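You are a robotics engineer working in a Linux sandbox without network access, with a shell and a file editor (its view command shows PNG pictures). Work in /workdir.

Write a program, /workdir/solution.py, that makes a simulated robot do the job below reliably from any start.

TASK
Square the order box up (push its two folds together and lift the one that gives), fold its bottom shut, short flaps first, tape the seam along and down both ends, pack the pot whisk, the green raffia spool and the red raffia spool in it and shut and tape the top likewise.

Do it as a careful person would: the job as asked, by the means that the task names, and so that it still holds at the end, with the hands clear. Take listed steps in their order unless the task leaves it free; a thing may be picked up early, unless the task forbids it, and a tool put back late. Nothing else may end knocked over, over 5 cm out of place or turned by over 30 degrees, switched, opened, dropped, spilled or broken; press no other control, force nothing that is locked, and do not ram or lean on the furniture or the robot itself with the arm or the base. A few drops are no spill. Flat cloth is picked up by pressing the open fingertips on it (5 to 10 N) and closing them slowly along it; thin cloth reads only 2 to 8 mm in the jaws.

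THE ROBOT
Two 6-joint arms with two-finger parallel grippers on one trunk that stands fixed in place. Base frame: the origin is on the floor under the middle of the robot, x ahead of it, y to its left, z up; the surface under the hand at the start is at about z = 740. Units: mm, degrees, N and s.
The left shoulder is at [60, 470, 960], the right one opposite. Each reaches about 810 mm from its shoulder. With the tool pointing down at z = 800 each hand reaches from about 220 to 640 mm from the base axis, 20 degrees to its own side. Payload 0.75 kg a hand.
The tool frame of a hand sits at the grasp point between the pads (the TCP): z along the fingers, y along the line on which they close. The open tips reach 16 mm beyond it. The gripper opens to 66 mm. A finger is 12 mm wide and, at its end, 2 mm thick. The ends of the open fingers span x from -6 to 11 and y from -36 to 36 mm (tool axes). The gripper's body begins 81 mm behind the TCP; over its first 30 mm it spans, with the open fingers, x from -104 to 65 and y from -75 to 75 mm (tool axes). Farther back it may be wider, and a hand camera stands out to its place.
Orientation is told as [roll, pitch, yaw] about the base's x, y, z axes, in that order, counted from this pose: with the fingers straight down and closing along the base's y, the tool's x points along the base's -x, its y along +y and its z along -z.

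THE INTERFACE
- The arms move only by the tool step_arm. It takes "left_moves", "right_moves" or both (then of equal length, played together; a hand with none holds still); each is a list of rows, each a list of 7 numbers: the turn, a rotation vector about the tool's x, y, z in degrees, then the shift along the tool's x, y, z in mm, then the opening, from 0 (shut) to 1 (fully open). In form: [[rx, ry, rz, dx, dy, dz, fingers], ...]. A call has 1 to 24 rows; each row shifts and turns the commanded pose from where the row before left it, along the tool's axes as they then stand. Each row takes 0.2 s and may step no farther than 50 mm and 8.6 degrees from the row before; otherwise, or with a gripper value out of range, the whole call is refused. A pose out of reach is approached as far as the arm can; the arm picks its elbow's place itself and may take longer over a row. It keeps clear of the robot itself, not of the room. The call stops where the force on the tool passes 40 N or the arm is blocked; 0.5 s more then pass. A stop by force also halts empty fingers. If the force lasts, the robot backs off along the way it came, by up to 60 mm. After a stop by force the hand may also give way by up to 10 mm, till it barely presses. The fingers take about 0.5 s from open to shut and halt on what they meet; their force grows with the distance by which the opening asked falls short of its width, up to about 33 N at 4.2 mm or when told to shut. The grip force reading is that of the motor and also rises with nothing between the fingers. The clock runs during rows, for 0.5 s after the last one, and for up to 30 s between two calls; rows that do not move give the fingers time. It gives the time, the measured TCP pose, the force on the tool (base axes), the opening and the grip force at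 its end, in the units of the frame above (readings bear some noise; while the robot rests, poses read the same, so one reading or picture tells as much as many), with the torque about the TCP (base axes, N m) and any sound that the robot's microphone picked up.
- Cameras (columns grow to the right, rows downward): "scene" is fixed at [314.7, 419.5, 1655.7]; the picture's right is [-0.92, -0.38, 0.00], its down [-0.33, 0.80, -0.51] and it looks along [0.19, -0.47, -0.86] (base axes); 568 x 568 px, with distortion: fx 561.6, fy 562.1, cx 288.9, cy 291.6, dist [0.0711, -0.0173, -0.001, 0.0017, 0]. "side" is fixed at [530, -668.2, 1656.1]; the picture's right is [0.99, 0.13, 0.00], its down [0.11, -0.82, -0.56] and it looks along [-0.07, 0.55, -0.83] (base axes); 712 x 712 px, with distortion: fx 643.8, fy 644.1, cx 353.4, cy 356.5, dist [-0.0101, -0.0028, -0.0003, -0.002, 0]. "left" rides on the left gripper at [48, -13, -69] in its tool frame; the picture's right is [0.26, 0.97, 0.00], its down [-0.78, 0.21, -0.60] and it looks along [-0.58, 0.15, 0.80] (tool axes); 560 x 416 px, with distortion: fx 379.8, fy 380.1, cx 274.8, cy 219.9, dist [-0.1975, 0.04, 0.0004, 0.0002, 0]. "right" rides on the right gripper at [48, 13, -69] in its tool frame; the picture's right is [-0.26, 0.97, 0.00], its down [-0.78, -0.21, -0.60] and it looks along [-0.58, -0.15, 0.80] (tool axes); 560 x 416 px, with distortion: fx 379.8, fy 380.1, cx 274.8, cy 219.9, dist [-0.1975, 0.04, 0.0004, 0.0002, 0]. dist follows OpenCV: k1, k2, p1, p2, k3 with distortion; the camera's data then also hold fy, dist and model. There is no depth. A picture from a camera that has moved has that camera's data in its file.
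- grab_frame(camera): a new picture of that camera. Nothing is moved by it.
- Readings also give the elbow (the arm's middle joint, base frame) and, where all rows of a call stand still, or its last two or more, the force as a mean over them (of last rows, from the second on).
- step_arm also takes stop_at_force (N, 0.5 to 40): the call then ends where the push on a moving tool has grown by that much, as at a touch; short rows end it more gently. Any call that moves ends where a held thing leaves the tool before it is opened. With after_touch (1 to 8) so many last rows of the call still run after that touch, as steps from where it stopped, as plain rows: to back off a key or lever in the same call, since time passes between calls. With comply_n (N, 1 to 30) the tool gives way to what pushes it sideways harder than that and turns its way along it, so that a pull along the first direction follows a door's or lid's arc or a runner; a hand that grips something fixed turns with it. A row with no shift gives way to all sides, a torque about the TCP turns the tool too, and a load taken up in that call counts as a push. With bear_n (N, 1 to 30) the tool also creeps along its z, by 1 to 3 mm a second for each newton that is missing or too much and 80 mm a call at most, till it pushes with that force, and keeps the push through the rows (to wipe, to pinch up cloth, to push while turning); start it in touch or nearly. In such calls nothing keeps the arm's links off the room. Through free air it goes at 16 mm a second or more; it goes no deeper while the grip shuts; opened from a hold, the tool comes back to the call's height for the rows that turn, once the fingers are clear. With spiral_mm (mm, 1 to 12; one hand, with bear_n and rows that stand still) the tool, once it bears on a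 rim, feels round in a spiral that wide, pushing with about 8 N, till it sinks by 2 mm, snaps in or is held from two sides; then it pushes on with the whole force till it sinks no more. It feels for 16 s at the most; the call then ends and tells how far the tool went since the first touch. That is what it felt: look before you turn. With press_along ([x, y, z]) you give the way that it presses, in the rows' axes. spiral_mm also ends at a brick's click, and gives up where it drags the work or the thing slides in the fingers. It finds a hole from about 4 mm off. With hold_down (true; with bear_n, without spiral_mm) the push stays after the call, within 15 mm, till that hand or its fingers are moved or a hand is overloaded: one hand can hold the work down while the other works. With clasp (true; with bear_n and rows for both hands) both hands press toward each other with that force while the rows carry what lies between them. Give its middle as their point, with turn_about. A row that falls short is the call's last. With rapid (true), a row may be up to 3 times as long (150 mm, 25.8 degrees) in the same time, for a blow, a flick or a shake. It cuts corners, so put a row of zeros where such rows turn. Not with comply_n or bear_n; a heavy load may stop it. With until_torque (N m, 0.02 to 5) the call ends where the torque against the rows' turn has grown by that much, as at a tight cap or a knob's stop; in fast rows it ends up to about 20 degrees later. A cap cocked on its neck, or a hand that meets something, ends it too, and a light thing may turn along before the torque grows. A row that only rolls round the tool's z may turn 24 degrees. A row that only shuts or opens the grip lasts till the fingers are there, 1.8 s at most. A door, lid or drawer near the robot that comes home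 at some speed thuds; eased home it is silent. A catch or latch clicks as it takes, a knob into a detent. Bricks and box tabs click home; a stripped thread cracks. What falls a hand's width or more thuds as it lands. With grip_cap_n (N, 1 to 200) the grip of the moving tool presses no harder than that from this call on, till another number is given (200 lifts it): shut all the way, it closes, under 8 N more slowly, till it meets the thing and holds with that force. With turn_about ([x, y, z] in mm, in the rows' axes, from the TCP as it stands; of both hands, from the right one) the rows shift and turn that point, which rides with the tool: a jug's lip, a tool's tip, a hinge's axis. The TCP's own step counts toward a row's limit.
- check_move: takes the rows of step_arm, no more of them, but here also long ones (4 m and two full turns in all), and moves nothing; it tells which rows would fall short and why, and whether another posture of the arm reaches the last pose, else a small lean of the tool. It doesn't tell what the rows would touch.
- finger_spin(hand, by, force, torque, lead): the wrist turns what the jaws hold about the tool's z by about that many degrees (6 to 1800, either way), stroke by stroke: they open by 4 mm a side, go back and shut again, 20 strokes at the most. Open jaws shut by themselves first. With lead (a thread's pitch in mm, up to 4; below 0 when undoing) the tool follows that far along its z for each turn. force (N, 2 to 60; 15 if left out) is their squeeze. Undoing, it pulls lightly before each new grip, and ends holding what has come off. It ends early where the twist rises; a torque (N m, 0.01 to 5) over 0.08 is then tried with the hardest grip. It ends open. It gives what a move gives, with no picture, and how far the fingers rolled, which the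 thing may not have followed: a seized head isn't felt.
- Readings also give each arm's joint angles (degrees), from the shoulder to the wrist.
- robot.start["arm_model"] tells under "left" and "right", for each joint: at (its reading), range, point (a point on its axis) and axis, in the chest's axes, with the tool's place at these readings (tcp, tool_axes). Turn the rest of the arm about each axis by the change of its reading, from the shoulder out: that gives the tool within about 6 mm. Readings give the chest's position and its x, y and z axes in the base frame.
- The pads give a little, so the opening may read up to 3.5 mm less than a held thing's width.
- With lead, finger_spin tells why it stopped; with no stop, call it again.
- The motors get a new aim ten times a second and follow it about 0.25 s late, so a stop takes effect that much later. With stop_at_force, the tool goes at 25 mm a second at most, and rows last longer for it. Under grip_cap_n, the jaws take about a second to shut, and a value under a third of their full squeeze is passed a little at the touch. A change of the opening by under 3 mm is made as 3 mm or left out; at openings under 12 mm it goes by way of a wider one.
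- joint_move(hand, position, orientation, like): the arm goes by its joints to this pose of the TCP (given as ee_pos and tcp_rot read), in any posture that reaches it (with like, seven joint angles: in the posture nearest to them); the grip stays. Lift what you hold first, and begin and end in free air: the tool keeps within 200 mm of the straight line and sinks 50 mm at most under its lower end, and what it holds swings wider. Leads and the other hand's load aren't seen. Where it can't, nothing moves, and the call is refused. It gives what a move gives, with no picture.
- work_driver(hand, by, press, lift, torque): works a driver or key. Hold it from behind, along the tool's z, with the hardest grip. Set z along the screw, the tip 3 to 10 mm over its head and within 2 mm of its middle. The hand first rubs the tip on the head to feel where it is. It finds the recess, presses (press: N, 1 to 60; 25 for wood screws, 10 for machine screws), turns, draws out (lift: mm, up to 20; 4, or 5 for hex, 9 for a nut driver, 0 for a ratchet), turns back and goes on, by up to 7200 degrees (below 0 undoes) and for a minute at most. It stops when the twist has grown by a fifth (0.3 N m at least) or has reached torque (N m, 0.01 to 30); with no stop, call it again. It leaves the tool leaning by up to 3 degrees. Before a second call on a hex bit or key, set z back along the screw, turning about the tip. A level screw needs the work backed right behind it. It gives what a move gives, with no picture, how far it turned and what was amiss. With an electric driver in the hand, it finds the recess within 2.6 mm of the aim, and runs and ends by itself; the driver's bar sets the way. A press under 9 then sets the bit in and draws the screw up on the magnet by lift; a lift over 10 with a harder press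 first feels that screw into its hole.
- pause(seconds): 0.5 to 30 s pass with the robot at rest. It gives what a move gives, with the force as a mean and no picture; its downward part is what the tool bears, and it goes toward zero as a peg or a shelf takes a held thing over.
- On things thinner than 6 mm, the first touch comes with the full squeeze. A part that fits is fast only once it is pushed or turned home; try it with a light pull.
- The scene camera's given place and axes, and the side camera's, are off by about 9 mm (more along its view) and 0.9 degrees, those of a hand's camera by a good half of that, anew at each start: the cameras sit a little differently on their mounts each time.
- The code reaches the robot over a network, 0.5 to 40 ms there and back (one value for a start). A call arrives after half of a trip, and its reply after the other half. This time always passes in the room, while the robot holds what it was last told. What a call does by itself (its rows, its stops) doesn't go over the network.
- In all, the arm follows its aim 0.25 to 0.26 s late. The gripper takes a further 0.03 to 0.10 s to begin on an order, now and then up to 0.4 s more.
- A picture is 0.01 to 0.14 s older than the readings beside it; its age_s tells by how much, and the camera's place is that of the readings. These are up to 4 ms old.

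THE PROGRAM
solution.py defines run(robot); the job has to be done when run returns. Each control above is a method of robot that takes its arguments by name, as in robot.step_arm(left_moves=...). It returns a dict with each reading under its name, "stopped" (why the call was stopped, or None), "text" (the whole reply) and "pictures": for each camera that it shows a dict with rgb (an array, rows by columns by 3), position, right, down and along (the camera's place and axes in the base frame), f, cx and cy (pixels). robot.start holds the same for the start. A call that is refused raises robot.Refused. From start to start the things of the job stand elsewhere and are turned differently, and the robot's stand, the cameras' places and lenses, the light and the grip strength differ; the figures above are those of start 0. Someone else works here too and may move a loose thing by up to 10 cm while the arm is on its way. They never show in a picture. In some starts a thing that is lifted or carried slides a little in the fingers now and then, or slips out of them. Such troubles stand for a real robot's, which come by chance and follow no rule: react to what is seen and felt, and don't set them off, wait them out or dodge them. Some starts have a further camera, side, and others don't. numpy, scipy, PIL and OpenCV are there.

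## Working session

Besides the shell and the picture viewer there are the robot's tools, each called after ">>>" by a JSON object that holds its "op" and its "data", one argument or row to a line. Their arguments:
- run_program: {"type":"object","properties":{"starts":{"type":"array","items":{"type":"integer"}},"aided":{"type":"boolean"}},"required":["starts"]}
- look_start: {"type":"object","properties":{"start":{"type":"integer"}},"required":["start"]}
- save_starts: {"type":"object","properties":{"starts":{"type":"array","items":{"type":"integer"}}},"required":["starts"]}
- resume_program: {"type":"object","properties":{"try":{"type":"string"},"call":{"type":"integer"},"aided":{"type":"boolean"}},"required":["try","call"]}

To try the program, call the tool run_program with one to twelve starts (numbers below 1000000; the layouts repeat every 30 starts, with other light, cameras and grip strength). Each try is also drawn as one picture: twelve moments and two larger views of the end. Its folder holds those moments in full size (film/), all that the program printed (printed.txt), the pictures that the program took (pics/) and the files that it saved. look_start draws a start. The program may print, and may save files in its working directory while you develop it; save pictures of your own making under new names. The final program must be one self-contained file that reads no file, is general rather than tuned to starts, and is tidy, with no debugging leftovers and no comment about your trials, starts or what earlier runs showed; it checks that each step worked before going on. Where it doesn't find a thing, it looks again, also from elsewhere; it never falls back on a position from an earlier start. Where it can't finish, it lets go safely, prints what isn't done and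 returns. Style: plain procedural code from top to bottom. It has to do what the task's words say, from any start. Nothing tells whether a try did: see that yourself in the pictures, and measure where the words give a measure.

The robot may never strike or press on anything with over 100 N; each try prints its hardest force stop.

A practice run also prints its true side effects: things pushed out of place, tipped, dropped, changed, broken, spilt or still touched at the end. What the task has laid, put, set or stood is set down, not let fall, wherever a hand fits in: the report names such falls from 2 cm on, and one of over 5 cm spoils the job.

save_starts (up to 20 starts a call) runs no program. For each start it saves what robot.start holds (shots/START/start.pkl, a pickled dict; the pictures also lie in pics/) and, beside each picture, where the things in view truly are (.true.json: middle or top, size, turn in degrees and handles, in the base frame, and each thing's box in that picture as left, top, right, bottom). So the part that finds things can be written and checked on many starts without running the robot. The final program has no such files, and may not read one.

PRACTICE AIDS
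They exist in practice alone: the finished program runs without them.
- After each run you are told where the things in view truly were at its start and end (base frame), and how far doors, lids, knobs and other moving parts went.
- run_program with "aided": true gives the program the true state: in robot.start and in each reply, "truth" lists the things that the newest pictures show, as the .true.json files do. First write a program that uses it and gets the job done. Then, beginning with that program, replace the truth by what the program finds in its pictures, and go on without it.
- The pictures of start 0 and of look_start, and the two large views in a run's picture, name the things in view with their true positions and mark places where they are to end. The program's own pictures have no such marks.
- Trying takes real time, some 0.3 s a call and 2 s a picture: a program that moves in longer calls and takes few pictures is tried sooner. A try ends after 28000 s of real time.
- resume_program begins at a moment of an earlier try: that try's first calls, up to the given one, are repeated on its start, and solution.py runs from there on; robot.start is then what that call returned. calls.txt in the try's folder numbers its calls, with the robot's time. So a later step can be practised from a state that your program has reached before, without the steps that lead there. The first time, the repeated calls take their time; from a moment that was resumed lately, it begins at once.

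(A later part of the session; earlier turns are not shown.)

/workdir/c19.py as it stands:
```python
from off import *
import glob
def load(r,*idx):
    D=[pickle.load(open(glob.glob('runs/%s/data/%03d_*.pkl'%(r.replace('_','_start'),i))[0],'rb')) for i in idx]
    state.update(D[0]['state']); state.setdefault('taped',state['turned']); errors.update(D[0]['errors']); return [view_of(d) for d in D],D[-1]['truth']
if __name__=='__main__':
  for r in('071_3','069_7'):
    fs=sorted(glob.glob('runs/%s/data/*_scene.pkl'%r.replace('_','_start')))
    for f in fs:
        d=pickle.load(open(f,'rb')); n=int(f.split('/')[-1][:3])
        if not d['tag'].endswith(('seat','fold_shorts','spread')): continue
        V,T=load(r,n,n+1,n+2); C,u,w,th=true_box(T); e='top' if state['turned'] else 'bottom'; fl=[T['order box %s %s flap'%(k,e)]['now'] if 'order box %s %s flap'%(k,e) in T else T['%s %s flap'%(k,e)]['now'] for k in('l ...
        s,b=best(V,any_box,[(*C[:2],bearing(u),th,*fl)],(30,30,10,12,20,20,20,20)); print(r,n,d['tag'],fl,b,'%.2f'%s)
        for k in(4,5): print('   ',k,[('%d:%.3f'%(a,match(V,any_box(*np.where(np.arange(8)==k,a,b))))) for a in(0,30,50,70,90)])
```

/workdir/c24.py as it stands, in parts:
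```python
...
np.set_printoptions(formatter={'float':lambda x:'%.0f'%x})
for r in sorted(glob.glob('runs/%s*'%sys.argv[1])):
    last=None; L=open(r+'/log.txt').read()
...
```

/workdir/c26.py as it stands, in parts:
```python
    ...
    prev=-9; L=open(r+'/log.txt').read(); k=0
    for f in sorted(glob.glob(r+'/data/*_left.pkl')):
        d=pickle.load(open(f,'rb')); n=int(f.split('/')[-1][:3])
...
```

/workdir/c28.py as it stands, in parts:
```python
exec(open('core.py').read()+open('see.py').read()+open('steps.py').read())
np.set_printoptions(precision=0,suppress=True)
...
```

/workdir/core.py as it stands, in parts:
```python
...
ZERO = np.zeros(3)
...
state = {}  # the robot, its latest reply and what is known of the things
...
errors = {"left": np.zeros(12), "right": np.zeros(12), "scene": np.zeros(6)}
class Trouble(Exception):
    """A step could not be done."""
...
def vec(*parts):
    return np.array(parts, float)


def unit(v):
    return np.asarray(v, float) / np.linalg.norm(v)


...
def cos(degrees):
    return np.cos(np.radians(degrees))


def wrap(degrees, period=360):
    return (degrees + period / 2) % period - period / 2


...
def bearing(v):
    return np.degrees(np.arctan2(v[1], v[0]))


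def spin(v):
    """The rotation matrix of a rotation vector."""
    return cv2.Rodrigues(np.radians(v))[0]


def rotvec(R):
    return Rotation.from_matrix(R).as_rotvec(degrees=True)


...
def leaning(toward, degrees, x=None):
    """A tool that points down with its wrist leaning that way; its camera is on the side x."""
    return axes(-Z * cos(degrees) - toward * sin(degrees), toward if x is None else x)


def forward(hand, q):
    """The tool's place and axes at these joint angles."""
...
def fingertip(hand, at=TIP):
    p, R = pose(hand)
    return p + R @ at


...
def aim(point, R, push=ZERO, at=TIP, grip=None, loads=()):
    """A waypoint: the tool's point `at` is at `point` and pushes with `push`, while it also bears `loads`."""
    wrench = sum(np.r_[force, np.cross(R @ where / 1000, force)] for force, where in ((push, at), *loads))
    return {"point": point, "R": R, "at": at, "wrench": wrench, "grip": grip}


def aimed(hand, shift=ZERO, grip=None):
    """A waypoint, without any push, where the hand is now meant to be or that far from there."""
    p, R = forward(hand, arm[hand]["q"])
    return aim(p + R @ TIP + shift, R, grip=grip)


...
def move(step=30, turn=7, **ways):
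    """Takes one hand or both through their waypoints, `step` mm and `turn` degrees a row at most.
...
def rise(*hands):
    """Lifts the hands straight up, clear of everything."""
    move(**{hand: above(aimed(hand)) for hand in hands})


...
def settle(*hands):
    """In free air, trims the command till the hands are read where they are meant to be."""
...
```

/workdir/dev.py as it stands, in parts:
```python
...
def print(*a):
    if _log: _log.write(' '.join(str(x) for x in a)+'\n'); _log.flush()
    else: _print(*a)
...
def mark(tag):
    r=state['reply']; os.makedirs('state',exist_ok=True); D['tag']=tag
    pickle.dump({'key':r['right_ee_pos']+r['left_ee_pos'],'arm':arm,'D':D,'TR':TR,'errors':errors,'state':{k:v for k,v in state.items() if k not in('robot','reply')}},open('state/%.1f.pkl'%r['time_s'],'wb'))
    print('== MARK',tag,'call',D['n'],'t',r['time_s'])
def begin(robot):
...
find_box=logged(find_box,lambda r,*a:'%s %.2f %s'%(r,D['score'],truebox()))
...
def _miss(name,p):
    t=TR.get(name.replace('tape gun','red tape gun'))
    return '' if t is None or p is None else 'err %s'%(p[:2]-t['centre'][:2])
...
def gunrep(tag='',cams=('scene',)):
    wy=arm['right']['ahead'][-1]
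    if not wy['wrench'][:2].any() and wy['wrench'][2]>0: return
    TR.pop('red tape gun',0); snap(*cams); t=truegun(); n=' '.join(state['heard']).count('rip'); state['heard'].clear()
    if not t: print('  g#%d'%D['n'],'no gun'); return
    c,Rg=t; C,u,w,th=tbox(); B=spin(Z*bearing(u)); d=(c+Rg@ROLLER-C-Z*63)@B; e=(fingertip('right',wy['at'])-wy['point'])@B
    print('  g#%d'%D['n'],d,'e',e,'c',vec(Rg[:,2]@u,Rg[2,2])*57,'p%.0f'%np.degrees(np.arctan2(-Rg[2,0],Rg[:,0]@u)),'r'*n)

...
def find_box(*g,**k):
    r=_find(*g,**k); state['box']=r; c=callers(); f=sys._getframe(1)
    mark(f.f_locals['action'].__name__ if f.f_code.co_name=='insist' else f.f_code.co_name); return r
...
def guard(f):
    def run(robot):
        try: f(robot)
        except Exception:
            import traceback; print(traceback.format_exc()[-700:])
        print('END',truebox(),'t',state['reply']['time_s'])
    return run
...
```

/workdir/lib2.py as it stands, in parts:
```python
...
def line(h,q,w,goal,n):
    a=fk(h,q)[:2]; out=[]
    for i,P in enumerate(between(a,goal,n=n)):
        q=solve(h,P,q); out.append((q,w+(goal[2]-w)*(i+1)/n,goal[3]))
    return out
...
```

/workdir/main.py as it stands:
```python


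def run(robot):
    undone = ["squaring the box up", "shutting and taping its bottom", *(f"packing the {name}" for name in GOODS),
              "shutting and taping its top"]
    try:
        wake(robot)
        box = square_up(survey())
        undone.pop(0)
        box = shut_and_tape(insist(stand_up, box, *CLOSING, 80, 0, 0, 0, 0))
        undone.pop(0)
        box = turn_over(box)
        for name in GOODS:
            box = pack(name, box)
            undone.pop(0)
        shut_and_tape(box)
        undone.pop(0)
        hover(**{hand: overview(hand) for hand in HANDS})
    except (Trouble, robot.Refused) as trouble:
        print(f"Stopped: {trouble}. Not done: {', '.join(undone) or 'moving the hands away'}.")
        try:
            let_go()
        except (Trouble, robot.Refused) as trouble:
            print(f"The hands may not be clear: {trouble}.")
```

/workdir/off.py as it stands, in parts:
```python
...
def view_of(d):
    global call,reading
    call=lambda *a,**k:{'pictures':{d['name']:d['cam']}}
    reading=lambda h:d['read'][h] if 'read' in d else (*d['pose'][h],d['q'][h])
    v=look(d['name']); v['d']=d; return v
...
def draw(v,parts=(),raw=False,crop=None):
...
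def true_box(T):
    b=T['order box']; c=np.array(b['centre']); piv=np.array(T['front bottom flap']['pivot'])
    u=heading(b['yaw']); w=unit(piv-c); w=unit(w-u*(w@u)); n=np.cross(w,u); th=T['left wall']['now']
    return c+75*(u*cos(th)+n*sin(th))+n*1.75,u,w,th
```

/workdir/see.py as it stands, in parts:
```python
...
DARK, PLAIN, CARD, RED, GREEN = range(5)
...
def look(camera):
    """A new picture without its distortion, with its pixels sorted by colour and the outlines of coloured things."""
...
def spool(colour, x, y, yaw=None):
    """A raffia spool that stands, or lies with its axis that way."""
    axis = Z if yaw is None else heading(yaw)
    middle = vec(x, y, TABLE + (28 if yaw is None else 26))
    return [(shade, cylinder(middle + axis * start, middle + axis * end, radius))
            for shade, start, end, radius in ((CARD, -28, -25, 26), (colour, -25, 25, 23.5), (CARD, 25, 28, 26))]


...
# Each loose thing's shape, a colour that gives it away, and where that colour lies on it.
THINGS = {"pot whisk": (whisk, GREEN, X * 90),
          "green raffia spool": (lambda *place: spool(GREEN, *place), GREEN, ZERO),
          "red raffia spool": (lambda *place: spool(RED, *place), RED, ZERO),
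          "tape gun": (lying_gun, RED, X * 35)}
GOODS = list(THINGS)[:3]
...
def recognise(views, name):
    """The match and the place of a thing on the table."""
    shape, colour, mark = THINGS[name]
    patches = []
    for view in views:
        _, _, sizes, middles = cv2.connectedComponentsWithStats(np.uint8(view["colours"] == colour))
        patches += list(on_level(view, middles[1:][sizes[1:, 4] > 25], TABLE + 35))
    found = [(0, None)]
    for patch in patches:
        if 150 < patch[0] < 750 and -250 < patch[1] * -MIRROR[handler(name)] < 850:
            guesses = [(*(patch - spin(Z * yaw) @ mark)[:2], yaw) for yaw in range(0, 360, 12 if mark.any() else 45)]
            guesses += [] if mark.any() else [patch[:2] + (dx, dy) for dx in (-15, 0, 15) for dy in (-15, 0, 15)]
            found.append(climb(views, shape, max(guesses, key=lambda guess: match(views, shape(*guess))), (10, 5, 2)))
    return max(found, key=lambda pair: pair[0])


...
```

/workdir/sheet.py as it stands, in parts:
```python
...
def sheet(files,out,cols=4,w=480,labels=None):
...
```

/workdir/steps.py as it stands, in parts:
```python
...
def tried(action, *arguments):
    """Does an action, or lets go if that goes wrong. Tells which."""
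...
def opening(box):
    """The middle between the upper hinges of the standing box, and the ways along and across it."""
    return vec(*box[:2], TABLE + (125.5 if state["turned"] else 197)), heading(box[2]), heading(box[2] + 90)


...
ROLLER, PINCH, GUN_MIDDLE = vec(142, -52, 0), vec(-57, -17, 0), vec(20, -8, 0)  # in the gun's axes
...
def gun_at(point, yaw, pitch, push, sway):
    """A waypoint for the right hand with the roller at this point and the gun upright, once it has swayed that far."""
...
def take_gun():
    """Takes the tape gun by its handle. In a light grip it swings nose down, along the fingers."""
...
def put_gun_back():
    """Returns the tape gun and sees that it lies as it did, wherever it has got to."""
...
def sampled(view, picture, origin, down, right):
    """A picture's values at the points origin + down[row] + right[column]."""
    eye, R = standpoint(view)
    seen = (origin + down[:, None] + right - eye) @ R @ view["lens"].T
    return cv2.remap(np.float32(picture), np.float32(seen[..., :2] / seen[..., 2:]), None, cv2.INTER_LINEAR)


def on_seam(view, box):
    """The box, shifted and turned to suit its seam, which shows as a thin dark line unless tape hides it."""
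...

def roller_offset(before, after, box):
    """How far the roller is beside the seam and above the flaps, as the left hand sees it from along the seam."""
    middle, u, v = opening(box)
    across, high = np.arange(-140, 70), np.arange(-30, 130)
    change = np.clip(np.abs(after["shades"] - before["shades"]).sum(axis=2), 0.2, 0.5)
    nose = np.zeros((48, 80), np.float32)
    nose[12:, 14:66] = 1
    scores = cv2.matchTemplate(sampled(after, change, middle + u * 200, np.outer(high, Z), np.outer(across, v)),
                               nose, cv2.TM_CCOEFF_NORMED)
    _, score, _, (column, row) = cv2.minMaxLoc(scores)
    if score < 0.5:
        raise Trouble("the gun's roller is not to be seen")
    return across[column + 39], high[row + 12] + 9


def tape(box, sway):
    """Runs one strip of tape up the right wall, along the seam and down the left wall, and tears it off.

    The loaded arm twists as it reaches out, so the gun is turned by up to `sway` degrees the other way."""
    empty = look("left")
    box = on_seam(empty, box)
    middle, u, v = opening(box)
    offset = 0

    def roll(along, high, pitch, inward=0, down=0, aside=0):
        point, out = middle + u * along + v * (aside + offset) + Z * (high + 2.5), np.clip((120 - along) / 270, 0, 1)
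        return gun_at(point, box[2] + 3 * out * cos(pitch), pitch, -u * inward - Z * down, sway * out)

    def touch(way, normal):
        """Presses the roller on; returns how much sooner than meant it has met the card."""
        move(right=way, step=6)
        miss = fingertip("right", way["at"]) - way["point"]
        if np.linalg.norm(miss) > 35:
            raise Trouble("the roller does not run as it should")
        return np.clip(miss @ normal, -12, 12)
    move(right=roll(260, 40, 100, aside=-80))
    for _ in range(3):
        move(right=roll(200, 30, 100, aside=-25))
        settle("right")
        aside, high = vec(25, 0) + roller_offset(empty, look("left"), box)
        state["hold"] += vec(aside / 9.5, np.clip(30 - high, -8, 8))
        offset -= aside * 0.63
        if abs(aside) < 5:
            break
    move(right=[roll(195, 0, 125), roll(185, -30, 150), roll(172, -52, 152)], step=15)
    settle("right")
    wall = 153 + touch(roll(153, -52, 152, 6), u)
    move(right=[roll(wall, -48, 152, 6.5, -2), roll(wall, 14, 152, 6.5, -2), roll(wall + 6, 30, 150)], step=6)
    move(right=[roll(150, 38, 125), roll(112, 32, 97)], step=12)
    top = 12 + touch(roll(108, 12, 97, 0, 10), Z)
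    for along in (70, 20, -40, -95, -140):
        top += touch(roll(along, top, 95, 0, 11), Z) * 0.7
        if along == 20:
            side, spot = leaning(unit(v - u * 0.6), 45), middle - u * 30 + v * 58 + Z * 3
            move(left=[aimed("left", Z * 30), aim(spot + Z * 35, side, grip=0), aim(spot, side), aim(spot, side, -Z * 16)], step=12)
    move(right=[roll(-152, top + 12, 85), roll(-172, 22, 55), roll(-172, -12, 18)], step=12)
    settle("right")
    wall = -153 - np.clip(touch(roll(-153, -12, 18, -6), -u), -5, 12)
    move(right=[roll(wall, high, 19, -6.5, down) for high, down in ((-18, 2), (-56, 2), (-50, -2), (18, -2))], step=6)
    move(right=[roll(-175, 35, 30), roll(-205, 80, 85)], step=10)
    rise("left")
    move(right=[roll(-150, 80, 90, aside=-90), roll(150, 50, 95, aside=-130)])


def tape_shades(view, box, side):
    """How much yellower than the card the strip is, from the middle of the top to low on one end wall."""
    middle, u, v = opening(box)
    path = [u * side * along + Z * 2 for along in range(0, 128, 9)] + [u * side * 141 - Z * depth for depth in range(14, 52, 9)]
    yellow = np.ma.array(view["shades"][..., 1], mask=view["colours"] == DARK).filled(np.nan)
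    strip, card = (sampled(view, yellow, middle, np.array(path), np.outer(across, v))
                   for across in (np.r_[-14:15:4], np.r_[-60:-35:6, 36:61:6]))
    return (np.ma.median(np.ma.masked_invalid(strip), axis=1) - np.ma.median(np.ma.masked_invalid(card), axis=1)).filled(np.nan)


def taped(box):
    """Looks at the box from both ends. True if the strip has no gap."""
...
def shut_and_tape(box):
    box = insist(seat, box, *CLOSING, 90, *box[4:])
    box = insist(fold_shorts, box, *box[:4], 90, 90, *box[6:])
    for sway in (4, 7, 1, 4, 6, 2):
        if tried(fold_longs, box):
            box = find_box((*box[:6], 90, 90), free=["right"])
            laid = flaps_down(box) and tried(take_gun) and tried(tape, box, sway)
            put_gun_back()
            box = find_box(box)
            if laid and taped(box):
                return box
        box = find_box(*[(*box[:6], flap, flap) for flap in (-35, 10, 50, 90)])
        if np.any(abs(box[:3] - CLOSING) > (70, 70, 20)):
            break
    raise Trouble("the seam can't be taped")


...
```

```bash
cd /workdir; ./M 150
```

```text
095_start13

resumed 091_start13/state/517.5.pkl stand_up 0.4
spread@296 #297 [384 -71 -91 92 7 -22 -36 -38] 0.86 T[382 -71 802] -91 th 89 top 0 0 -36 -36
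pack@300 #301 [386 -72 -92 91 6 -23 -36 -36] 0.86 T[382 -71 802] -91 th 89 top 0 0 -36 -36
#309 reach_for pot w 0.43 [453 174 180] err [5 -2]
pack@319 #320 [384 -71 -92 92 7 -23 -34 -33] 0.84 T[381 -71 802] -91 th 89 top 0 0 -36 -36
#330 reach_for green 0.80 [397 253] err [5 -0]
pack@340 #341 [382 -68 -91 92 8 -24 -35 -36] 0.81 T[381 -71 802] -91 th 89 top 0 0 -36 -36
#350 reach_for red r 0.76 [494 256] err [4 1]
seat@372 #372 [388 -151 -49 92 -1 -1 -37 -36] 0.79 T[384 -150 802] -50 th 89 top 0 0 -36 -36
fold_shorts@384 #385 [388 -150 -50 92 90 90 -37 -36] 0.84 T[384 -150 802] -50 th 89 top 86 88 -36 -36
shut_and_tape@404 #404 [389 -152 -49 93 90 90 90 90] 0.87 T[388 -152 802] -49 th 89 top 91 91 90 90
#409 recognise tape 0.61 [467 -505 290] err [22 47]
#415 reach_for tape 0.76 [451 -549 13] err [6 3]
#425 roller_offset [-52 24]
#430 roller_offset [-27 31]
 g#438 [153 8 -66] e [6 -0 -7] c [-1 -2] p150 rrrrrrrrrrrrr
 g#440 [151 9 -64] e [-3 1 -2] c [1 -3] p148
 #441 tape:1204 heard: snap, rip, rip
 g#442 [151 11 -11] e [-4 3 -8] c [1 -3] p147 rr
 g#447 [107 20 12] e [-1 8 4] c [-4 -1] p98
 g#449 [68 19 12] e [-1 6 -1] c [-2 -0] p96
 #450 touch:1187 heard: snap
 g#451 [17 21 11] e [-4 4 -1] c [-3 -1] p96
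 g#453 [14 25 12] e [-5 5 -0] c [-4 -2] p97
 g#455 [14 25 12] e [-5 5 -0] c [-4 -2] p97
 g#457 [14 25 12] e [-5 5 -1] c [-4 -2] p97
 g#459 [14 25 12] e [-5 4 -1] c [-4 -2] p97
 g#461 [-50 29 13] e [-7 5 -0] c [-3 -2] p97
 g#463 [-105 33 13] e [-9 4 -0] c [-3 -3] p97
 g#465 [-149 29 4] e [-8 -2 -8] c [-3 -2] p96
 g#473 [-153 23 -27] e [5 0 0] c [1 -4] p24
 g#475 [-153 20 -41] e [1 -2 -7] c [1 -4] p26
 g#477 [-153 25 -70] e [2 2 1] c [1 -4] p26
 g#479 [-154 26 -67] e [1 4 0] c [0 -4] p27
 g#481 [-140 23 10] e [12 2 9] c [-1 -4] p24
#496 recognise tape 0.64 [474 -503 292] err [21 47]
shut_and_tape@501 #501 [389 -149 -49 92 90 90 90 90] 0.85 T[386 -149 803] -48 th 89 top 87 88 53 53
#504 tape_shades min -0.11 med -0.01 nan 1 [-2 0 -1 -1 -3 -2 -2 nan -4 -3 -2 -1 0 -2 -11 -1 -0 0 0 1]
#505 tape_shades min -0.04 med 0.00 nan 0 [0 -0 0 1 -0 0 0 -1 -3 -4 -3 -3 -2 -2 1 14 13 13 14 17]
shut_and_tape@508 #509 [389 -150 -49 91 90 90 77 90] 0.85 T[386 -149 803] -48 th 89 top 87 88 53 53
shut_and_tape@530 #530 [389 -148 -45 93 90 90 90 90] 0.88 T[388 -148 806] -45 th 89 top 90 90 90 90
#535 recognise tape 0.59 [474 -502 292] err [21 48]
#541 reach_for tape 0.79 [458 -547 15] err [5 3]
#553 roller_offset [-41 26]
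#558 roller_offset [-30 28]
#563 roller_offset [-27 27]
 g#570 [153 13 -53] e [-0 1 0] c [-2 -2] p152 r
 g#572 [153 12 -52] e [-1 1 -1] c [-1 -2] p151
 g#574 [131 7 9] e [-23 5 2] c [3 -1] p152 r
 g#579 [110 11 9] e [-1 2 -5] c [0 2] p97
 g#581 [66 16 8] e [-3 5 -3] c [-1 1] p97 r
 g#583 [15 19 7] e [-3 5 -1] c [-1 -0] p97
 g#585 [15 19 7] e [-3 5 -1] c [-1 -0] p97
 g#587 [15 19 7] e [-3 5 -1] c [-1 -0] p97
 g#589 [15 19 7] e [-3 5 -1] c [-1 -0] p97
 g#591 [15 17 7] e [-3 4 -1] c [-0 -0] p97
 #592 touch:1187 heard: snap
 g#593 [-47 20 8] e [-4 2 -1] c [-1 -1] p98
 g#595 [-109 23 8] e [-8 3 -1] c [-1 -2] p99
 g#597 [-153 20 -3] e [-10 -3 -11] c [-1 -2] p98
 g#605 [-154 20 -17] e [6 1 -2] c [5 -3] p19
 g#607 [-153 13 -27] e [4 -1 -5] c [3 -3] p21 r
 g#609 [-153 7 -66] e [6 -3 -4] c [1 -3] p23 r
 g#611 [-153 9 -66] e [7 -1 -7] c [1 -4] p23
 g#613 [-130 12 14] e [30 4 6] c [-1 -3] p21 rr
 #615 tape:1216 heard: snap
#628 recognise tape 0.58 [460 -502 292] err [20 48]
shut_and_tape@632 #633 [389 -146 -44 93 90 90 90 91] 0.89 T[388 -146 808] -44 th 89 top 90 90 90 90
#636 tape_shades min -0.01 med -0.00 nan 0 [-0 -0 -0 -1 -1 -1 -0 -1 -1 -1 -1 -0 -0 0 49 31 26 27 25 24]
#637 tape_shades min -0.01 med 0.13 nan 0 [-0 -0 -1 -0 -0 -1 -0 -0 -0 26 53 52 51 50 51 17 12 14 13 15]
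shut_and_tape@641 #641 [389 -145 -45 94 90 90 90 92] 0.89 T[388 -146 808] -44 th 89 top 90 90 90 90
shut_and_tape@661 #661 [389 -146 -45 94 90 90 89 90] 0.88 T[388 -147 807] -44 th 89 top 90 90 90 90
#666 recognise tape 0.63 [460 -502 294] err [20 48]
#672 reach_for tape 0.77 [445 -546 14] err [5 4]
#683 roller_offset [-63 30]
#688 roller_offset [-27 26]
 g#696 [152 -1 -58] e [-1 -2 -4] c [2 -6] p153 r
 g#698 [152 -2 -60] e [-1 -2 -3] c [3 -6] p151
 g#700 [152 -1 -17] e [-6 -2 -10] c [4 -7] p147 r
 g#705 [117 7 7] e [-5 1 -1] c [2 2] p94 r
 g#707 [80 9 7] e [-4 2 -1] c [1 2] p93 r
 g#709 [29 11 7] e [-3 2 -1] c [1 2] p93 r
 g#711 [30 13 6] e [-4 2 -0] c [-2 2] p92
 g#713 [30 13 6] e [-4 2 -0] c [-2 2] p92
 g#715 [29 10 7] e [-4 2 -0] c [1 2] p93
 g#717 [31 12 6] e [-4 2 -1] c [-1 2] p92
 g#719 [-30 13 6] e [-5 2 -1] c [2 2] p92 rr
 g#721 [-87 13 6] e [-6 -1 -0] c [2 2] p92 r
 g#723 [-133 15 6] e [-6 3 -0] c [4 2] p93 r
 g#731 [-154 13 -23] e [8 3 2] c [-1 3] p22
 g#733 [-155 10 -36] e [4 2 -4] c [-2 3] p24 r
 g#735 [-154 10 -69] e [5 0 0] c [-2 3] p24 rr
 #736 tape:1215 heard: snap, rip
 g#737 [-154 9 -65] e [6 1 -0] c [-3 1] p24 r
 g#739 [-130 12 9] e [31 5 7] c [-5 2] p23 r
 #741 tape:1216 heard: snap
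#754 recognise tape 0.57 [464 -511 290] err [22 47]
shut_and_tape@759 #759 [389 -144 -44 93 90 90 90 91] 0.89 T[388 -144 809] -44 th 89 top 90 90 90 90
#762 tape_shades min 0.15 med 0.48 nan 0 [43 45 46 48 49 51 50 50 50 50 51 49 49 49 48 31 26 20 17 15]
#763 tape_shades min 0.12 med 0.53 nan 0 [59 59 60 59 59 59 58 56 55 53 53 51 51 50 50 15 13 12 14 15]
END T[388 -144 809] -44 th 89 top 90 90 90 90 t 1300.1
```

```bash
cd /workdir && cat > c29.py <<'E'
from c19 import *
src=open('steps.py').read(); exec(src)
def truegun(T,R0):
    g=T['red tape gun']; c=np.array(g['centre']); h=np.array(g['handles'][0])
    def res(x):
        R=spin(x); return np.r_[(c+R@vec(-93.4,-17,0)-h),(np.degrees(np.arccos(R[2,2]))-g['tilt']),0.1*(R[:,1]+R0[:,1])*57,wrap(bearing(R[:,0])-g['yaw'])*np.hypot(R[0,0],R[1,0])]
    return c,spin(least_squares(res,rotvec(R0@spin(Y*-50)@np.diag([1.,-1,-1]))).x)
np.set_printoptions(formatter={'float':lambda x:'%.0f'%x})
if __name__=='__main__':
 for r in sorted(glob.glob('runs/%s*'%sys.argv[1])):
    first=None
    for f in sorted(glob.glob(r+'/data/*_left.pkl')):
        d=pickle.load(open(f,'rb')); n=int(f.split('/')[-1][:3])
        if not d['tag'].startswith('tape/'): first=None; continue
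        state.update(d['state']); errors.update(d['errors']); V=view_of(d); T=d['truth']; C,u,w,th=true_box(T); B=spin(Z*bearing(u)); b=d['state']['box']
        if first is None:
            first=V; s=on_seam(V,b); print('\n',r[5:].replace('start',''),n,'box',(vec(*b[:2],0)-C)[:2]@B[:2,:2],'%.1f'%(b[2]-bearing(u)),'seam',(vec(*s[:2],0)-C)[:2]@B[:2,:2],'%.1f'%(s[2]-bearing(u)),end=''); continue
        p,R0=forward('right',d['read']['right'][2]+errors['right'][6:]); c,Rg=truegun(T,R0)
        try: m=vec(*roller_offset(first,V,s))
        except Trouble: m=None
        print(' | m',m,'t',((c+Rg@ROLLER-C-Z*63)@B)[1:],'tilt %.0f'%(Rg[2,2]*57),end='')
E
python3 c29.py '09[0-5]'
```

```text
 090_10 205 box [-0 2] -0.9 seam [-0 2] 0.2 | m [-41 27] t [-38 29] tilt 1 | m [-28 29] t [-24 31] tilt -3
 090_10 449 box [2 1] -0.8 seam [2 4] -0.2 | m [-50 25] t [-46 30] tilt 3 | m [-27 29] t [-22 33] tilt -4
 090_10 533 box [4 0] -0.9 seam [4 0] -0.9 | m [-47 28] t [-49 33] tilt 3 | m [-25 28] t [-25 33] tilt -3
 090_11 233 box [4 -3] -2.0 seam [4 5] -0.8 | m [-50 29] t [-50 33] tilt 2 | m [-26 30] t [-25 33] tilt -5
 090_8 269 box [2 -6] -0.9 seam [2 -4] -0.3 | m [-45 28] t [-43 30] tilt 2 | m [-26 29] t [-23 32] tilt -3
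 090_8 492 box [2 -5] -0.7 seam [2 -1] -0.7 | m [-40 21] t [-36 26] tilt 1 | m [-24 30] t [-20 35] tilt -3
 090_9 201 box [-6 -4] -0.9 seam [-6 -1] -0.3 | m [-47 27] t [-44 30] tilt 2 | m [-25 30] t [-22 32] tilt -4
 091_12 210 box [-4 2] -2.4 seam [-4 2] -0.1 | m [-66 31] t [-65 33] tilt 4 | m [-26 27] t [-23 31] tilt -8
 091_12 295 box [-6 3] -1.1 seam [-6 3] 1.2 | m [-56 29] t [-50 32] tilt 3 | m [-26 28] t [-17 33] tilt -6
 091_13 199 box [2 2] -1.1 seam [2 4] -1.1 | m [-47 27] t [-47 29] tilt 2 | m [-25 28] t [-25 31] tilt -4
 091_14 157 box [-5 -7] -1.0 seam [-5 -5] -0.5 | m [-51 29] t [-47 31] tilt 3 | m [-24 28] t [-19 31] tilt -5
 091_14 246 box [-3 -6] -1.2 seam [-3 -6] -1.2 | m [-42 28] t [-42 31] tilt 3 | m [-25 30] t [-24 32] tilt -2
 091_14 334 box [-5 -5] -0.2 seam [-5 -5] -0.2 | m [-39 26] t [-35 27] tilt 2 | m [-25 31] t [-21 33] tilt -2
 091_14 421 box [-4 -8] -2.0 seam [-4 -8] -2.0 | m [-22 22] t [-26 24] tilt -1
 091_14 503 box [-4 -8] -2.0 seam [-4 -8] -2.0 | m [-32 25] t [-36 28] tilt 1 | m [-26 30] t [-29 33] tilt -1
 091_15 203 box [1 2] -4.2 seam [1 4] -0.8 | m [-66 27] t [-65 33] tilt 4 | m [-24 30] t [-26 34] tilt -7
 091_15 292 box [3 1] -2.6 seam [3 3] 0.3 | m [-68 29] t [-61 32] tilt 4 | m [-26 28] t [-18 34] tilt -8
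 091_15 381 box [3 2] -2.5 seam [3 2] -2.5 | m [-23 24] t [-33 29] tilt -0
 091_16 207 box [3 7] 0.7 seam [3 10] -0.5 | m [-35 31] t [-33 33] tilt 1 | m [-26 30] t [-25 34] tilt -2
 091_16 292 box [4 8] 1.2 seam [4 8] 1.2 | m [-31 31] t [-27 35] tilt -0 | m [-27 29] t [-22 33] tilt -1
 091_17 183 box [-4 6] 1.2 seam [-4 6] 1.2 | m [-48 26] t [-44 29] tilt 3 | m [-25 28] t [-21 32] tilt -3
 091_17 270 box [-5 7] -0.2 seam [-5 7] -0.2 | m [-62 28] t [-60 31] tilt 4 | m [-28 28] t [-23 32] tilt -6
 091_17 340 box [-4 4] 1.4 seam [-4 4] 1.4 | m [-50 26] t [-47 30] tilt 3 | m [-26 29] t [-23 32] tilt -3
 091_17 584 box [-5 4] -0.3 seam [-5 8] 0.8 | m [-60 27] t [-56 33] tilt 3 | m [-24 28] t [-19 34] tilt -6
 091_17 672 box [-5 5] 0.4 seam [-5 9] 0.4 | m [-63 28] t [-59 35] tilt 4 | m [-23 28] t [-17 35] tilt -7
 091_17 758 box [-5 5] 0.2 seam [-5 9] 0.7 | m [-71 30] t [-64 36] tilt 5 | m [-25 26] t [-17 34] tilt -8
 091_17 848 box [-4 4] 0.5 seam [-4 7] 2.2 | m [-71 27] t [-62 34] tilt 5 | m [-27 28] t [-13 36] tilt -8
 091_17 933 box [-4 5] 0.4 seam [-4 9] 1.0 | m [-54 30] t [-49 36] tilt 3 | m [-25 27] t [-21 33] tilt -5
 092_15 203 box [1 2] -4.2 seam [1 4] -0.8 | m [-47 21] t [-46 26] tilt 1 | m [-23 29] t [-22 32] tilt -5
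 093_17 182 box [-4 6] 1.2 seam [-4 5] 1.2 | m [-51 25] t [-48 29] tilt 3 | m [-26 30] t [-22 33] tilt 1
 095_13 421 box [-1 2] -0.2 seam [-0 6] -1.4 | m [-52 24] t [-50 30] tilt 3 | m [-27 31] t [-24 36] tilt 1
 095_13 547 box [0 1] 0.5 seam [0 4] 1.0 | m [-41 26] t [-33 28] tilt 1 | m [-30 28] t [-20 29] tilt 1 | m [-27 27] t [-17 28] tilt 1
 095_13 678 box [-0 0] -0.6 seam [-0 4] -1.7 | m [-63 30] t [-62 31] tilt 4 | m [-27 26] t [-24 27] tilt 0
```

```bash
cd /workdir && python3 - <<'E'
s=open('steps.py').read()
def rep(a,b):
    global s
    assert s.count(a)==1,(s.count(a),a); s=s.replace(a,b)
def between(a,b,new):
    global s
    i=s.index(a); j=s.index(b,i); s=s[:i]+new+s[j:]
rep('def roller_offset(before, after, box):\n    """How far the roller is beside the seam and above the flaps, as the left hand sees it from along the seam."""',
    'def roller_offset(before, box, along):\n    """How far the roller is beside the seam and above the flaps, as the left hand sees it from along the seam."""\n    after = look("left")')
rep("middle + u * 200, np.outer(high, Z)","middle + u * along, np.outer(high, Z)")
between('def tape(box, sway):','def tape_shades(','''def tape(box, sway):
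    """Runs one strip of tape up the right wall, along the seam and down the left wall, and rolls it firm on the way back.

    The loaded arm twists as it reaches out, so the gun is turned by up to `sway` degrees the other way."""
    empty = look("left")
    box = on_seam(empty, box)
    middle, u, v = opening(box)
    offset, top = 0, 12

    def roll(along, high, pitch, inward=0, down=0, aside=0):
        point, out = middle + u * along + v * (aside + offset) + Z * (high + 2.5), np.clip((120 - along) / 270, 0, 1)
        return gun_at(point, box[2] + 3 * out * cos(pitch), pitch, -u * inward - Z * down, sway * out)

    def touch(way, normal):
        """Presses the roller on; returns how much sooner than meant it has met the card."""
        move(right=way, step=6)
        miss = fingertip("right", way["at"]) - way["point"]
        if np.linalg.norm(miss) > 35:
            raise Trouble("the roller does not run as it should")
        return np.clip(miss @ normal, -12, 12)
    move(right=roll(260, 40, 100, aside=-80))
    for _ in range(3):
        move(right=roll(200, 30, 100, aside=-25))
        settle("right")
        aside, high = vec(28, 0) + roller_offset(empty, box, 200)
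        state["hold"] += vec(aside / 9.5, np.clip(30 - high, -8, 8))
        offset -= aside * 0.63
        if abs(aside) < 7:
            break
    move(right=[roll(195, 0, 125), roll(185, -30, 150), roll(172, -52, 152)], step=15)
    settle("right")
    wall = 153 + touch(roll(153, -52, 152, 6), u)
    move(right=[roll(wall, -48, 152, 6.5, -2), roll(wall, 14, 152, 6.5, -2), roll(wall + 6, 30, 150)], step=6)
    move(right=[roll(150, 38, 125), roll(112, 32, 97)], step=12)
    for along in (108, 70, 20):
        top += touch(roll(along, top, 95, 0, 11), Z) * 0.8
        offset -= np.clip(roller_offset(empty, box, along)[0] + 2, -10, 10) * 0.8
    side, spot = leaning(unit(v - u * 0.6), 45), middle - u * 30 + v * 58 + Z * 3
    move(left=[aimed("left", Z * 30), aim(spot + Z * 35, side, grip=0), aim(spot, side), aim(spot, side, -Z * 16)], step=12)
    for along, aside in ((-40, -3), (-95, -6), (-140, -7)):
        top += touch(roll(along, top, 95, 0, 11, aside), Z) * 0.7 * (along > -100)
    corner = [roll(-152, top + 14, 85), roll(-172, 24, 55)]
    move(right=[*corner, roll(-172, -12, 18)], step=12)
    settle("right")
    wall = -153 - np.clip(touch(roll(-153, -12, 18, -6, 0, -5), -u), -5, 12)
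    move(right=[roll(wall, high, 19, -6.5, down, aside) for high, down, aside in
                ((-18, 2, -5), (-56, 2, -5), (-52, -2, 9), (12, -2, 9))], step=6)
    move(right=[roll(-165, 24, 22), *corner[::-1], roll(-115, top + 14, 95, aside=8)], step=12)
    for along in (-115, -50, 20):
        top += touch(roll(along, top, 95, 0, 11, 8), Z) * 0.7
    move(right=roll(40, 60, 95), step=12)
    rise("left")
    move(right=roll(150, 50, 95, aside=-130))


''')
rep("for sway in (4, 7, 1, 4, 6, 2):","for sway in (3, 0, 6, 3, -1, 7):")
open('steps.py','w').write(s)
s=open('see.py').read()
rep('''THINGS = {"pot whisk": (whisk, GREEN, X * 90),
          "green raffia spool": (lambda *place: spool(GREEN, *place), GREEN, ZERO),
          "red raffia spool": (lambda *place: spool(RED, *place), RED, ZERO),
          "tape gun": (lying_gun, RED, X * 35)}''','''THINGS = {"pot whisk": (whisk, GREEN, vec(90, 0, 32)),
          "green raffia spool": (lambda *place: spool(GREEN, *place), GREEN, Z * 32),
          "red raffia spool": (lambda *place: spool(RED, *place), RED, Z * 32),
          "tape gun": (lying_gun, RED, vec(35, 5, 56))}''')
rep("TABLE + 35))","TABLE + mark[2]))")
rep("12 if mark.any() else 45)]","8 if mark[0] else 45)]")
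rep("[] if mark.any() else","[] if mark[0] else")
open('see.py','w').write(s)
E
cat > c30.py <<'E'
from c19 import *
np.set_printoptions(formatter={'float':lambda x:'%.0f'%x})
for r in sorted(glob.glob('runs/%s*'%sys.argv[1])):
    o=''
    for f in sorted(glob.glob(r+'/data/*_right.pkl')):
        d=pickle.load(open(f,'rb')); g=d['truth'].get('red tape gun')
        if not d['tag'].startswith(('seek','peer_at','reach_for')) or not g: continue
        state.update(d['state']); errors.update(d['errors']); V=view_of(d); s,p=recognise([V],'tape gun')
        if p is None: o+=' none'; continue
        e=p-vec(*g['centre'][:2],g['yaw']); e[2]=wrap(e[2]); o+=' %s%s'%(d['tag'][0],'%.0f'%(s*10) if np.abs(e).max()<12 else '%s:%.2f%s'%(f[-13:-10],s,e))
    print(r[5:],o)
E
python3 c30.py '09[15]'
```

```text
091_start12  s8 r8 r200:0.70[15 -5 -6] s8 r9 r286:0.74[15 -3 -6] s8
091_start13  s8 r7 r8 s8
091_start14  s8 r8 r7 s8 s199:0.80[-13 -0 0] r8 r7 s8 r8 r7 s8 r8 r413:0.66[-10 -14 -7] s8 r8 r7 s8
091_start15  s8 r7 r193:0.64[13 -14 -7] s8 r6 none s7 r6 r371:0.67[9 -14 -8] s8 r8 none s8 r8 none s7 r8 none s7 r8 r7 s8 r8 none s8 r8 r7 s7 r7 r7 s8 r8 r7 s8 r8 r7 s8 r8 none s7 r8 r7 s7 r8 r7 s7 r8 r7 s7 r8 none s7 r8 r7 s8 r8 r7
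091_start16  s8 r197:0.83[13 4 2] r8 s8 r282:0.82[13 6 2] r8 s8
091_start17  s8 r8 r8 s8 r8 r8 s8 r8 r8 s8 r8 r8 s8 r8 r8 s8 r8 r8 s8 r7 r7 s8 r923:0.76[10 12 2] r8 s8
095_start13  p8 none p8 p8 r537:0.67[19 -12 -8] p7 p8 none p8
```

```bash
cd /workdir && python3 - <<'E'
s=open('dev.py').read()
s=s.replace("    if not wy['wrench'][:2].any() and wy['wrench'][2]>0: return\n","    if not wy['wrench'][:2].any() and wy['wrench'][2]>0 or D.get('lastwy') is wy: return\n    D['lastwy']=wy\n")
open('dev.py','w').write(s)
E
cat > e1.py <<'E'
def go(r):
    begin(r); box=state['box']; TRACE['touch']=gunrep; TRACE['tape']=gunrep
    take_gun()
    tried(tape,box,3); print(state['hold']); TRACE.clear(); put_gun_back(); taped(find_box(box))
run=guard(go)
E
./mk see.py steps.py main.py dev.py e1.py
```

```text
(no output)
```

>>> {"op": "resume_program", "data": {
  "try": "091_start17",
  "call": 168,
  "aided": true
}}

```text
start 17: the program ran to its end; ended at 438 s after 83 calls; force stops 0; side effects: none; picture: runs/096_start17/film.png
truly, at the start (base frame, mm): order box middle [425.0, -85.0, 742.0], turned -90.0 degrees; pot whisk middle [477.0, 95.0, 764.0], turned -90.0 degrees; order box inside top [370.0, -85.0, 818.0], turned -90.0 degrees; green raffia spool middle [321.0, 227.0, 768.0], turned -20.0 degrees; red raffia spool middle [437.0, 285.0, 768.0], turned 179.0 degrees; order box front bottom flap middle [326.0, -85.0, 742.0], turned to 0.0 degrees (shut 90.0, open 0.0); order box left bottom flap middle [330.0, -22.0, 748.0], turned to 0.0 degrees (shut 90.0, open 0.0); order box back bottom flap middle [326.0, -235.0, 751.0], turned to 0.0 degrees (shut 90.0, open 0.0); order box left wall middle [425.0, -22.0, 748.0], turned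 to 2.0 degrees (shut 90.0, open 0.0); order box back wall middle [425.0, -235.0, 751.0], turned to 178.0 degrees (shut 90.0, open 0.0); order box right bottom flap middle [330.0, -298.0, 744.0], turned to -0.0 degrees (shut 90.0, open 0.0); order box front top flap middle [524.0, -85.0, 742.0], turned to 0.0 degrees (shut 90.0, open 0.0); order box right wall middle [425.0, -298.0, 744.0], turned to 2.0 degrees (shut 90.0, open 0.0); order box left top flap middle [520.0, -22.0, 748.0], turned to 0.0 degrees (shut 90.0, open 0.0); order box back top flap middle [524.0, -235.0, 751.0], turned to 0.0 degrees (shut 90.0, open 0.0); order box right top flap middle [520.0, -298.0, 744.0], turned to -0.0 degrees (shut 90.0, open 0.0)
truly, at the end (base frame, mm): order box middle [325.0, -204.0, 876.0], turned -48.0 degrees; pot whisk middle [461.0, 191.0, 765.0], turned -91.0 degrees; order box inside top [382.0, -152.0, 931.0], turned -48.0 degrees; green raffia spool middle [344.0, 276.0, 768.0], turned -19.0 degrees; red raffia spool middle [437.0, 285.0, 768.0], turned 179.0 degrees; order box left bottom flap middle [315.0, -81.0, 932.0], turned to 91.5 degrees (shut 90.0, open 0.0); order box right bottom flap middle [453.0, -229.0, 931.0], turned to 93.6 degrees (shut 90.0, open 0.0); order box left wall middle [291.0, -51.0, 876.0], turned to 87.6 degrees (shut 90.0, open 0.0); order box right wall middle [478.0, -258.0, 876.0], turned to 87.6 degrees (shut 90.0, open 0.0); order box front bottom flap middle [354.0, -178.0, 937.0], turned to 89.8 degrees (shut 90.0, open 0.0); order box back bottom flap middle [415.0, -131.0, 937.0], turned to 90.4 degrees (shut 90.0, open 0.0); order box left top flap middle [291.0, -51.0, 782.0], turned to 0.0 degrees (shut 90.0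, open 0.0); order box right top flap middle [478.0, -258.0, 782.0], turned to 0.0 degrees (shut 90.0, open 0.0); order box back wall middle [443.0, -105.0, 876.0], turned to 92.4 degrees (shut 90.0, open 0.0); order box front top flap middle [326.0, -203.0, 778.0], turned to 1.0 degrees (shut 90.0, open 0.0); red tape gun middle [439.0, -500.0, 769.0], turned 11.0 degrees
truly, parts that move: order box front bottom flap turns from 90 (shut) to 0 (open) degrees: 0 at the start, 0 to 90 on the way, 89.8 at the end; order box left bottom flap turns from 90 (shut) to 0 (open) degrees: 0 at the start, 0 to 91.6 on the way, 91.5 at the end; order box back bottom flap turns from 90 (shut) to 0 (open) degrees: 0 at the start, 0 to 90.5 on the way, 90.4 at the end; order box left wall turns from 90 (shut) to 0 (open) degrees: 2 at the start, 2 to 87.6 on the way, 87.6 at the end; order box back wall turns from 90 (shut) to 0 (open) degrees: 178 at the start, 92.4 to 178 on the way, 92.4 at the end; order box right bottom flap turns from 90 (shut) to 0 (open) degrees: -0 at the start, -0 to 93.6 on the way, 93.6 at the end; order box front top flap turns from 90 (shut) to 0 (open) degrees: 0 at the start, 0 to 1.9 on the way, 1 at the end; order box right wall turns from 90 (shut) to 0 (open) degrees: 2 at the start, 2 to 87.6 on the way, 87.6 at the end
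```

```bash
cd /workdir; ./L 150
```

```text
096_start17

resumed 091_start17/state/287.9.pkl shut_and_tape 0.6
#172 recognise tape  0.78 [460 -491 12] err [11 10]
#177 reach_for tape  0.74 [459 -491 13] err [10 10]
#189 roller_offset [-47  28]
#192 roller_offset [-26  28]
  g#195 [152 -3 -60] e [-3 -1 -7] c [3 -1] p153 r
   #198 touch:1188 heard: snap, rip
  g#199 [110 -4 11] e [3 -4 -5] c [-3 2] p95 r
#200 roller_offset [-13   6]
  g#202 [68 -2 12] e [3 -3 -2] c [0 3] p97 r
#203 roller_offset [-8  6]
   #204 touch:1188 heard: rip, rip
  g#205 [17 7 12] e [1 -3 -1] c [-1 2] p97 rr
#206 roller_offset [-6  2]
  g#209 [-43 7 11] e [1 -2 -1] c [-1 2] p97 r
   #210 touch:1188 heard: rip, rip
  g#211 [-99 6 11] e [0 -2 -0] c [-0 1] p97 rr
  g#213 [-153 -2 -1] e [-6 -7 -13] c [2 3] p98 r
  g#219 [-154 4 -22] e [9 1 -1] c [-1 -2] p21 r
   #220 tape:1218 heard: rip, rip
  g#221 [-152 9 -2] e [14 3 4] c [-7 -5] p26 rr
   CLOSE 20 row 5/6 [378 -68 1132] touch:1188
  g#225 [-125 17 11] e [4 -9 -3] c [-0 -1] p99 r
   CLOSE 21 row 0/11 [377 -77 1125] touch:1188
  g#227 [-78 15 11] e [-9 -13 -3] c [-2 0] p103
   #228 touch:1188 heard: snap
  g#229 [-16 17 12] e [-15 -10 -1] c [-2 1] p104
   #232 tape:1225 heard: snap
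[48 9]
go@247 #247 [385 -149 -47 88 90 90 90 91] 0.88 T[384 -155 876] -48 th 88 bot 91 93 89 90 top 0 0 1 0
#250 tape_shades min 0.22 med 0.48 nan 0 [44 45 47 48 49 50 50 51 49 49 48 50 49 48 48 44 36 30 24 22]
#251 tape_shades min -0.00 med 0.52 nan 0 [58 59 58 58 56 57 54 54 52 52 51 50 50 50 49 -0 1 1 3 18]
END T[384 -155 876] yaw -48 wz 100 th 88 bot 91 93 89 90 top 0 0 1 0 t 438.1
```

```bash
cd /workdir && ls runs/096_start17/data | grep left | tr '\n' ' '; cat > c31.py <<'E'
from c29 import *
r=sys.argv[1]; idx=[int(x) for x in sys.argv[2].split(',')]; ims=[]
V,T=load(r,*idx); s=on_seam(V[0],V[0]['d']['state']['box']); middle,u,v=opening(s)
for A,along in zip(V[1:],(200,108,70,20)):
    ims.append(draw(A,(),True)[140:-140,140:-140])
for A,along in zip(V[1:],(200,108,70,20)):
    across, high = np.arange(-100, 70), np.arange(-30, 100)
    ch=np.clip(np.abs(A["shades"] - V[0]["shades"]).sum(axis=2), 0.2, 0.5)
    im=sampled(A,ch,middle+u*along,np.outer(high,Z),np.outer(across,v))[::-1]; li=sampled(A,np.exp(A['light']),middle+u*along,np.outer(high,Z),np.outer(across,v))[::-1]
    im=np.uint8(np.clip(np.dstack([(im-.2)*800,li*330,li*330]),0,255)); im=cv2.resize(im,None,fx=4,fy=4); cv2.line(im,(400,0),(400,600),(0,0,255)); cv2.line(im,(0,396),(700,396),(0,0,255)); ims.append(im)
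sheet(ims,'v/a.png',4,380)
E
python3 c31.py 096_17 185,192,200,203,206
```

```text
183_left.pkl 189_left.pkl 192_left.pkl 200_left.pkl 203_left.pkl 206_left.pkl 246_left.pkl 250_left.pkl Traceback (most recent call last):
  File "/workdir/c31.py", line 3, in <module>
    V,T=load(r,*idx); s=on_seam(V[0],V[0]['d']['state']['box']); middle,u,v=opening(s)
        ~~~~^^^^^^^^
  File "/workdir/c19.py", line 4, in load
    D=[pickle.load(open(glob.glob('runs/%s/data/%03d_*.pkl'%(r.replace('_','_start'),i))[0],'rb')) for i in idx]
                        ~~~~~~~~~~~~~~~~~~~~~~~~~~~~~~~~~~~~~~~~~~~~~~~~~~~~~~~~~~~~~~~~^^^
IndexError: list index out of range
```

View /workdir/v/a.png

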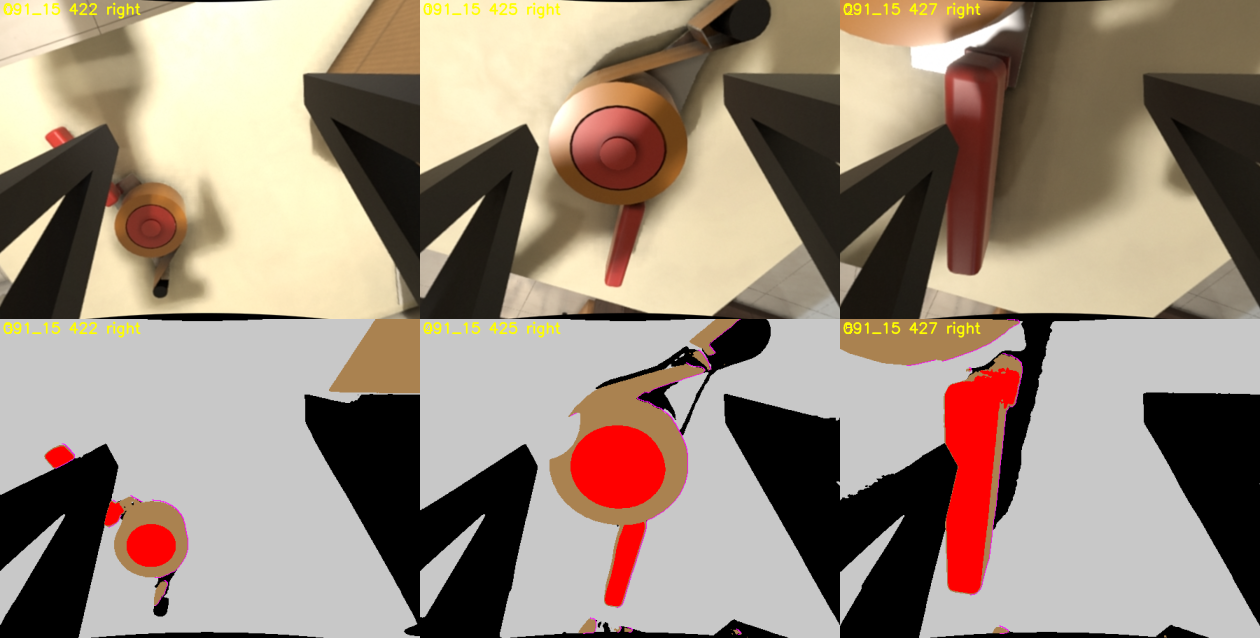

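```bash
cd /workdir && python3 c31.py 096_17 183,192,200,203,206
```

```text
(no output)
```

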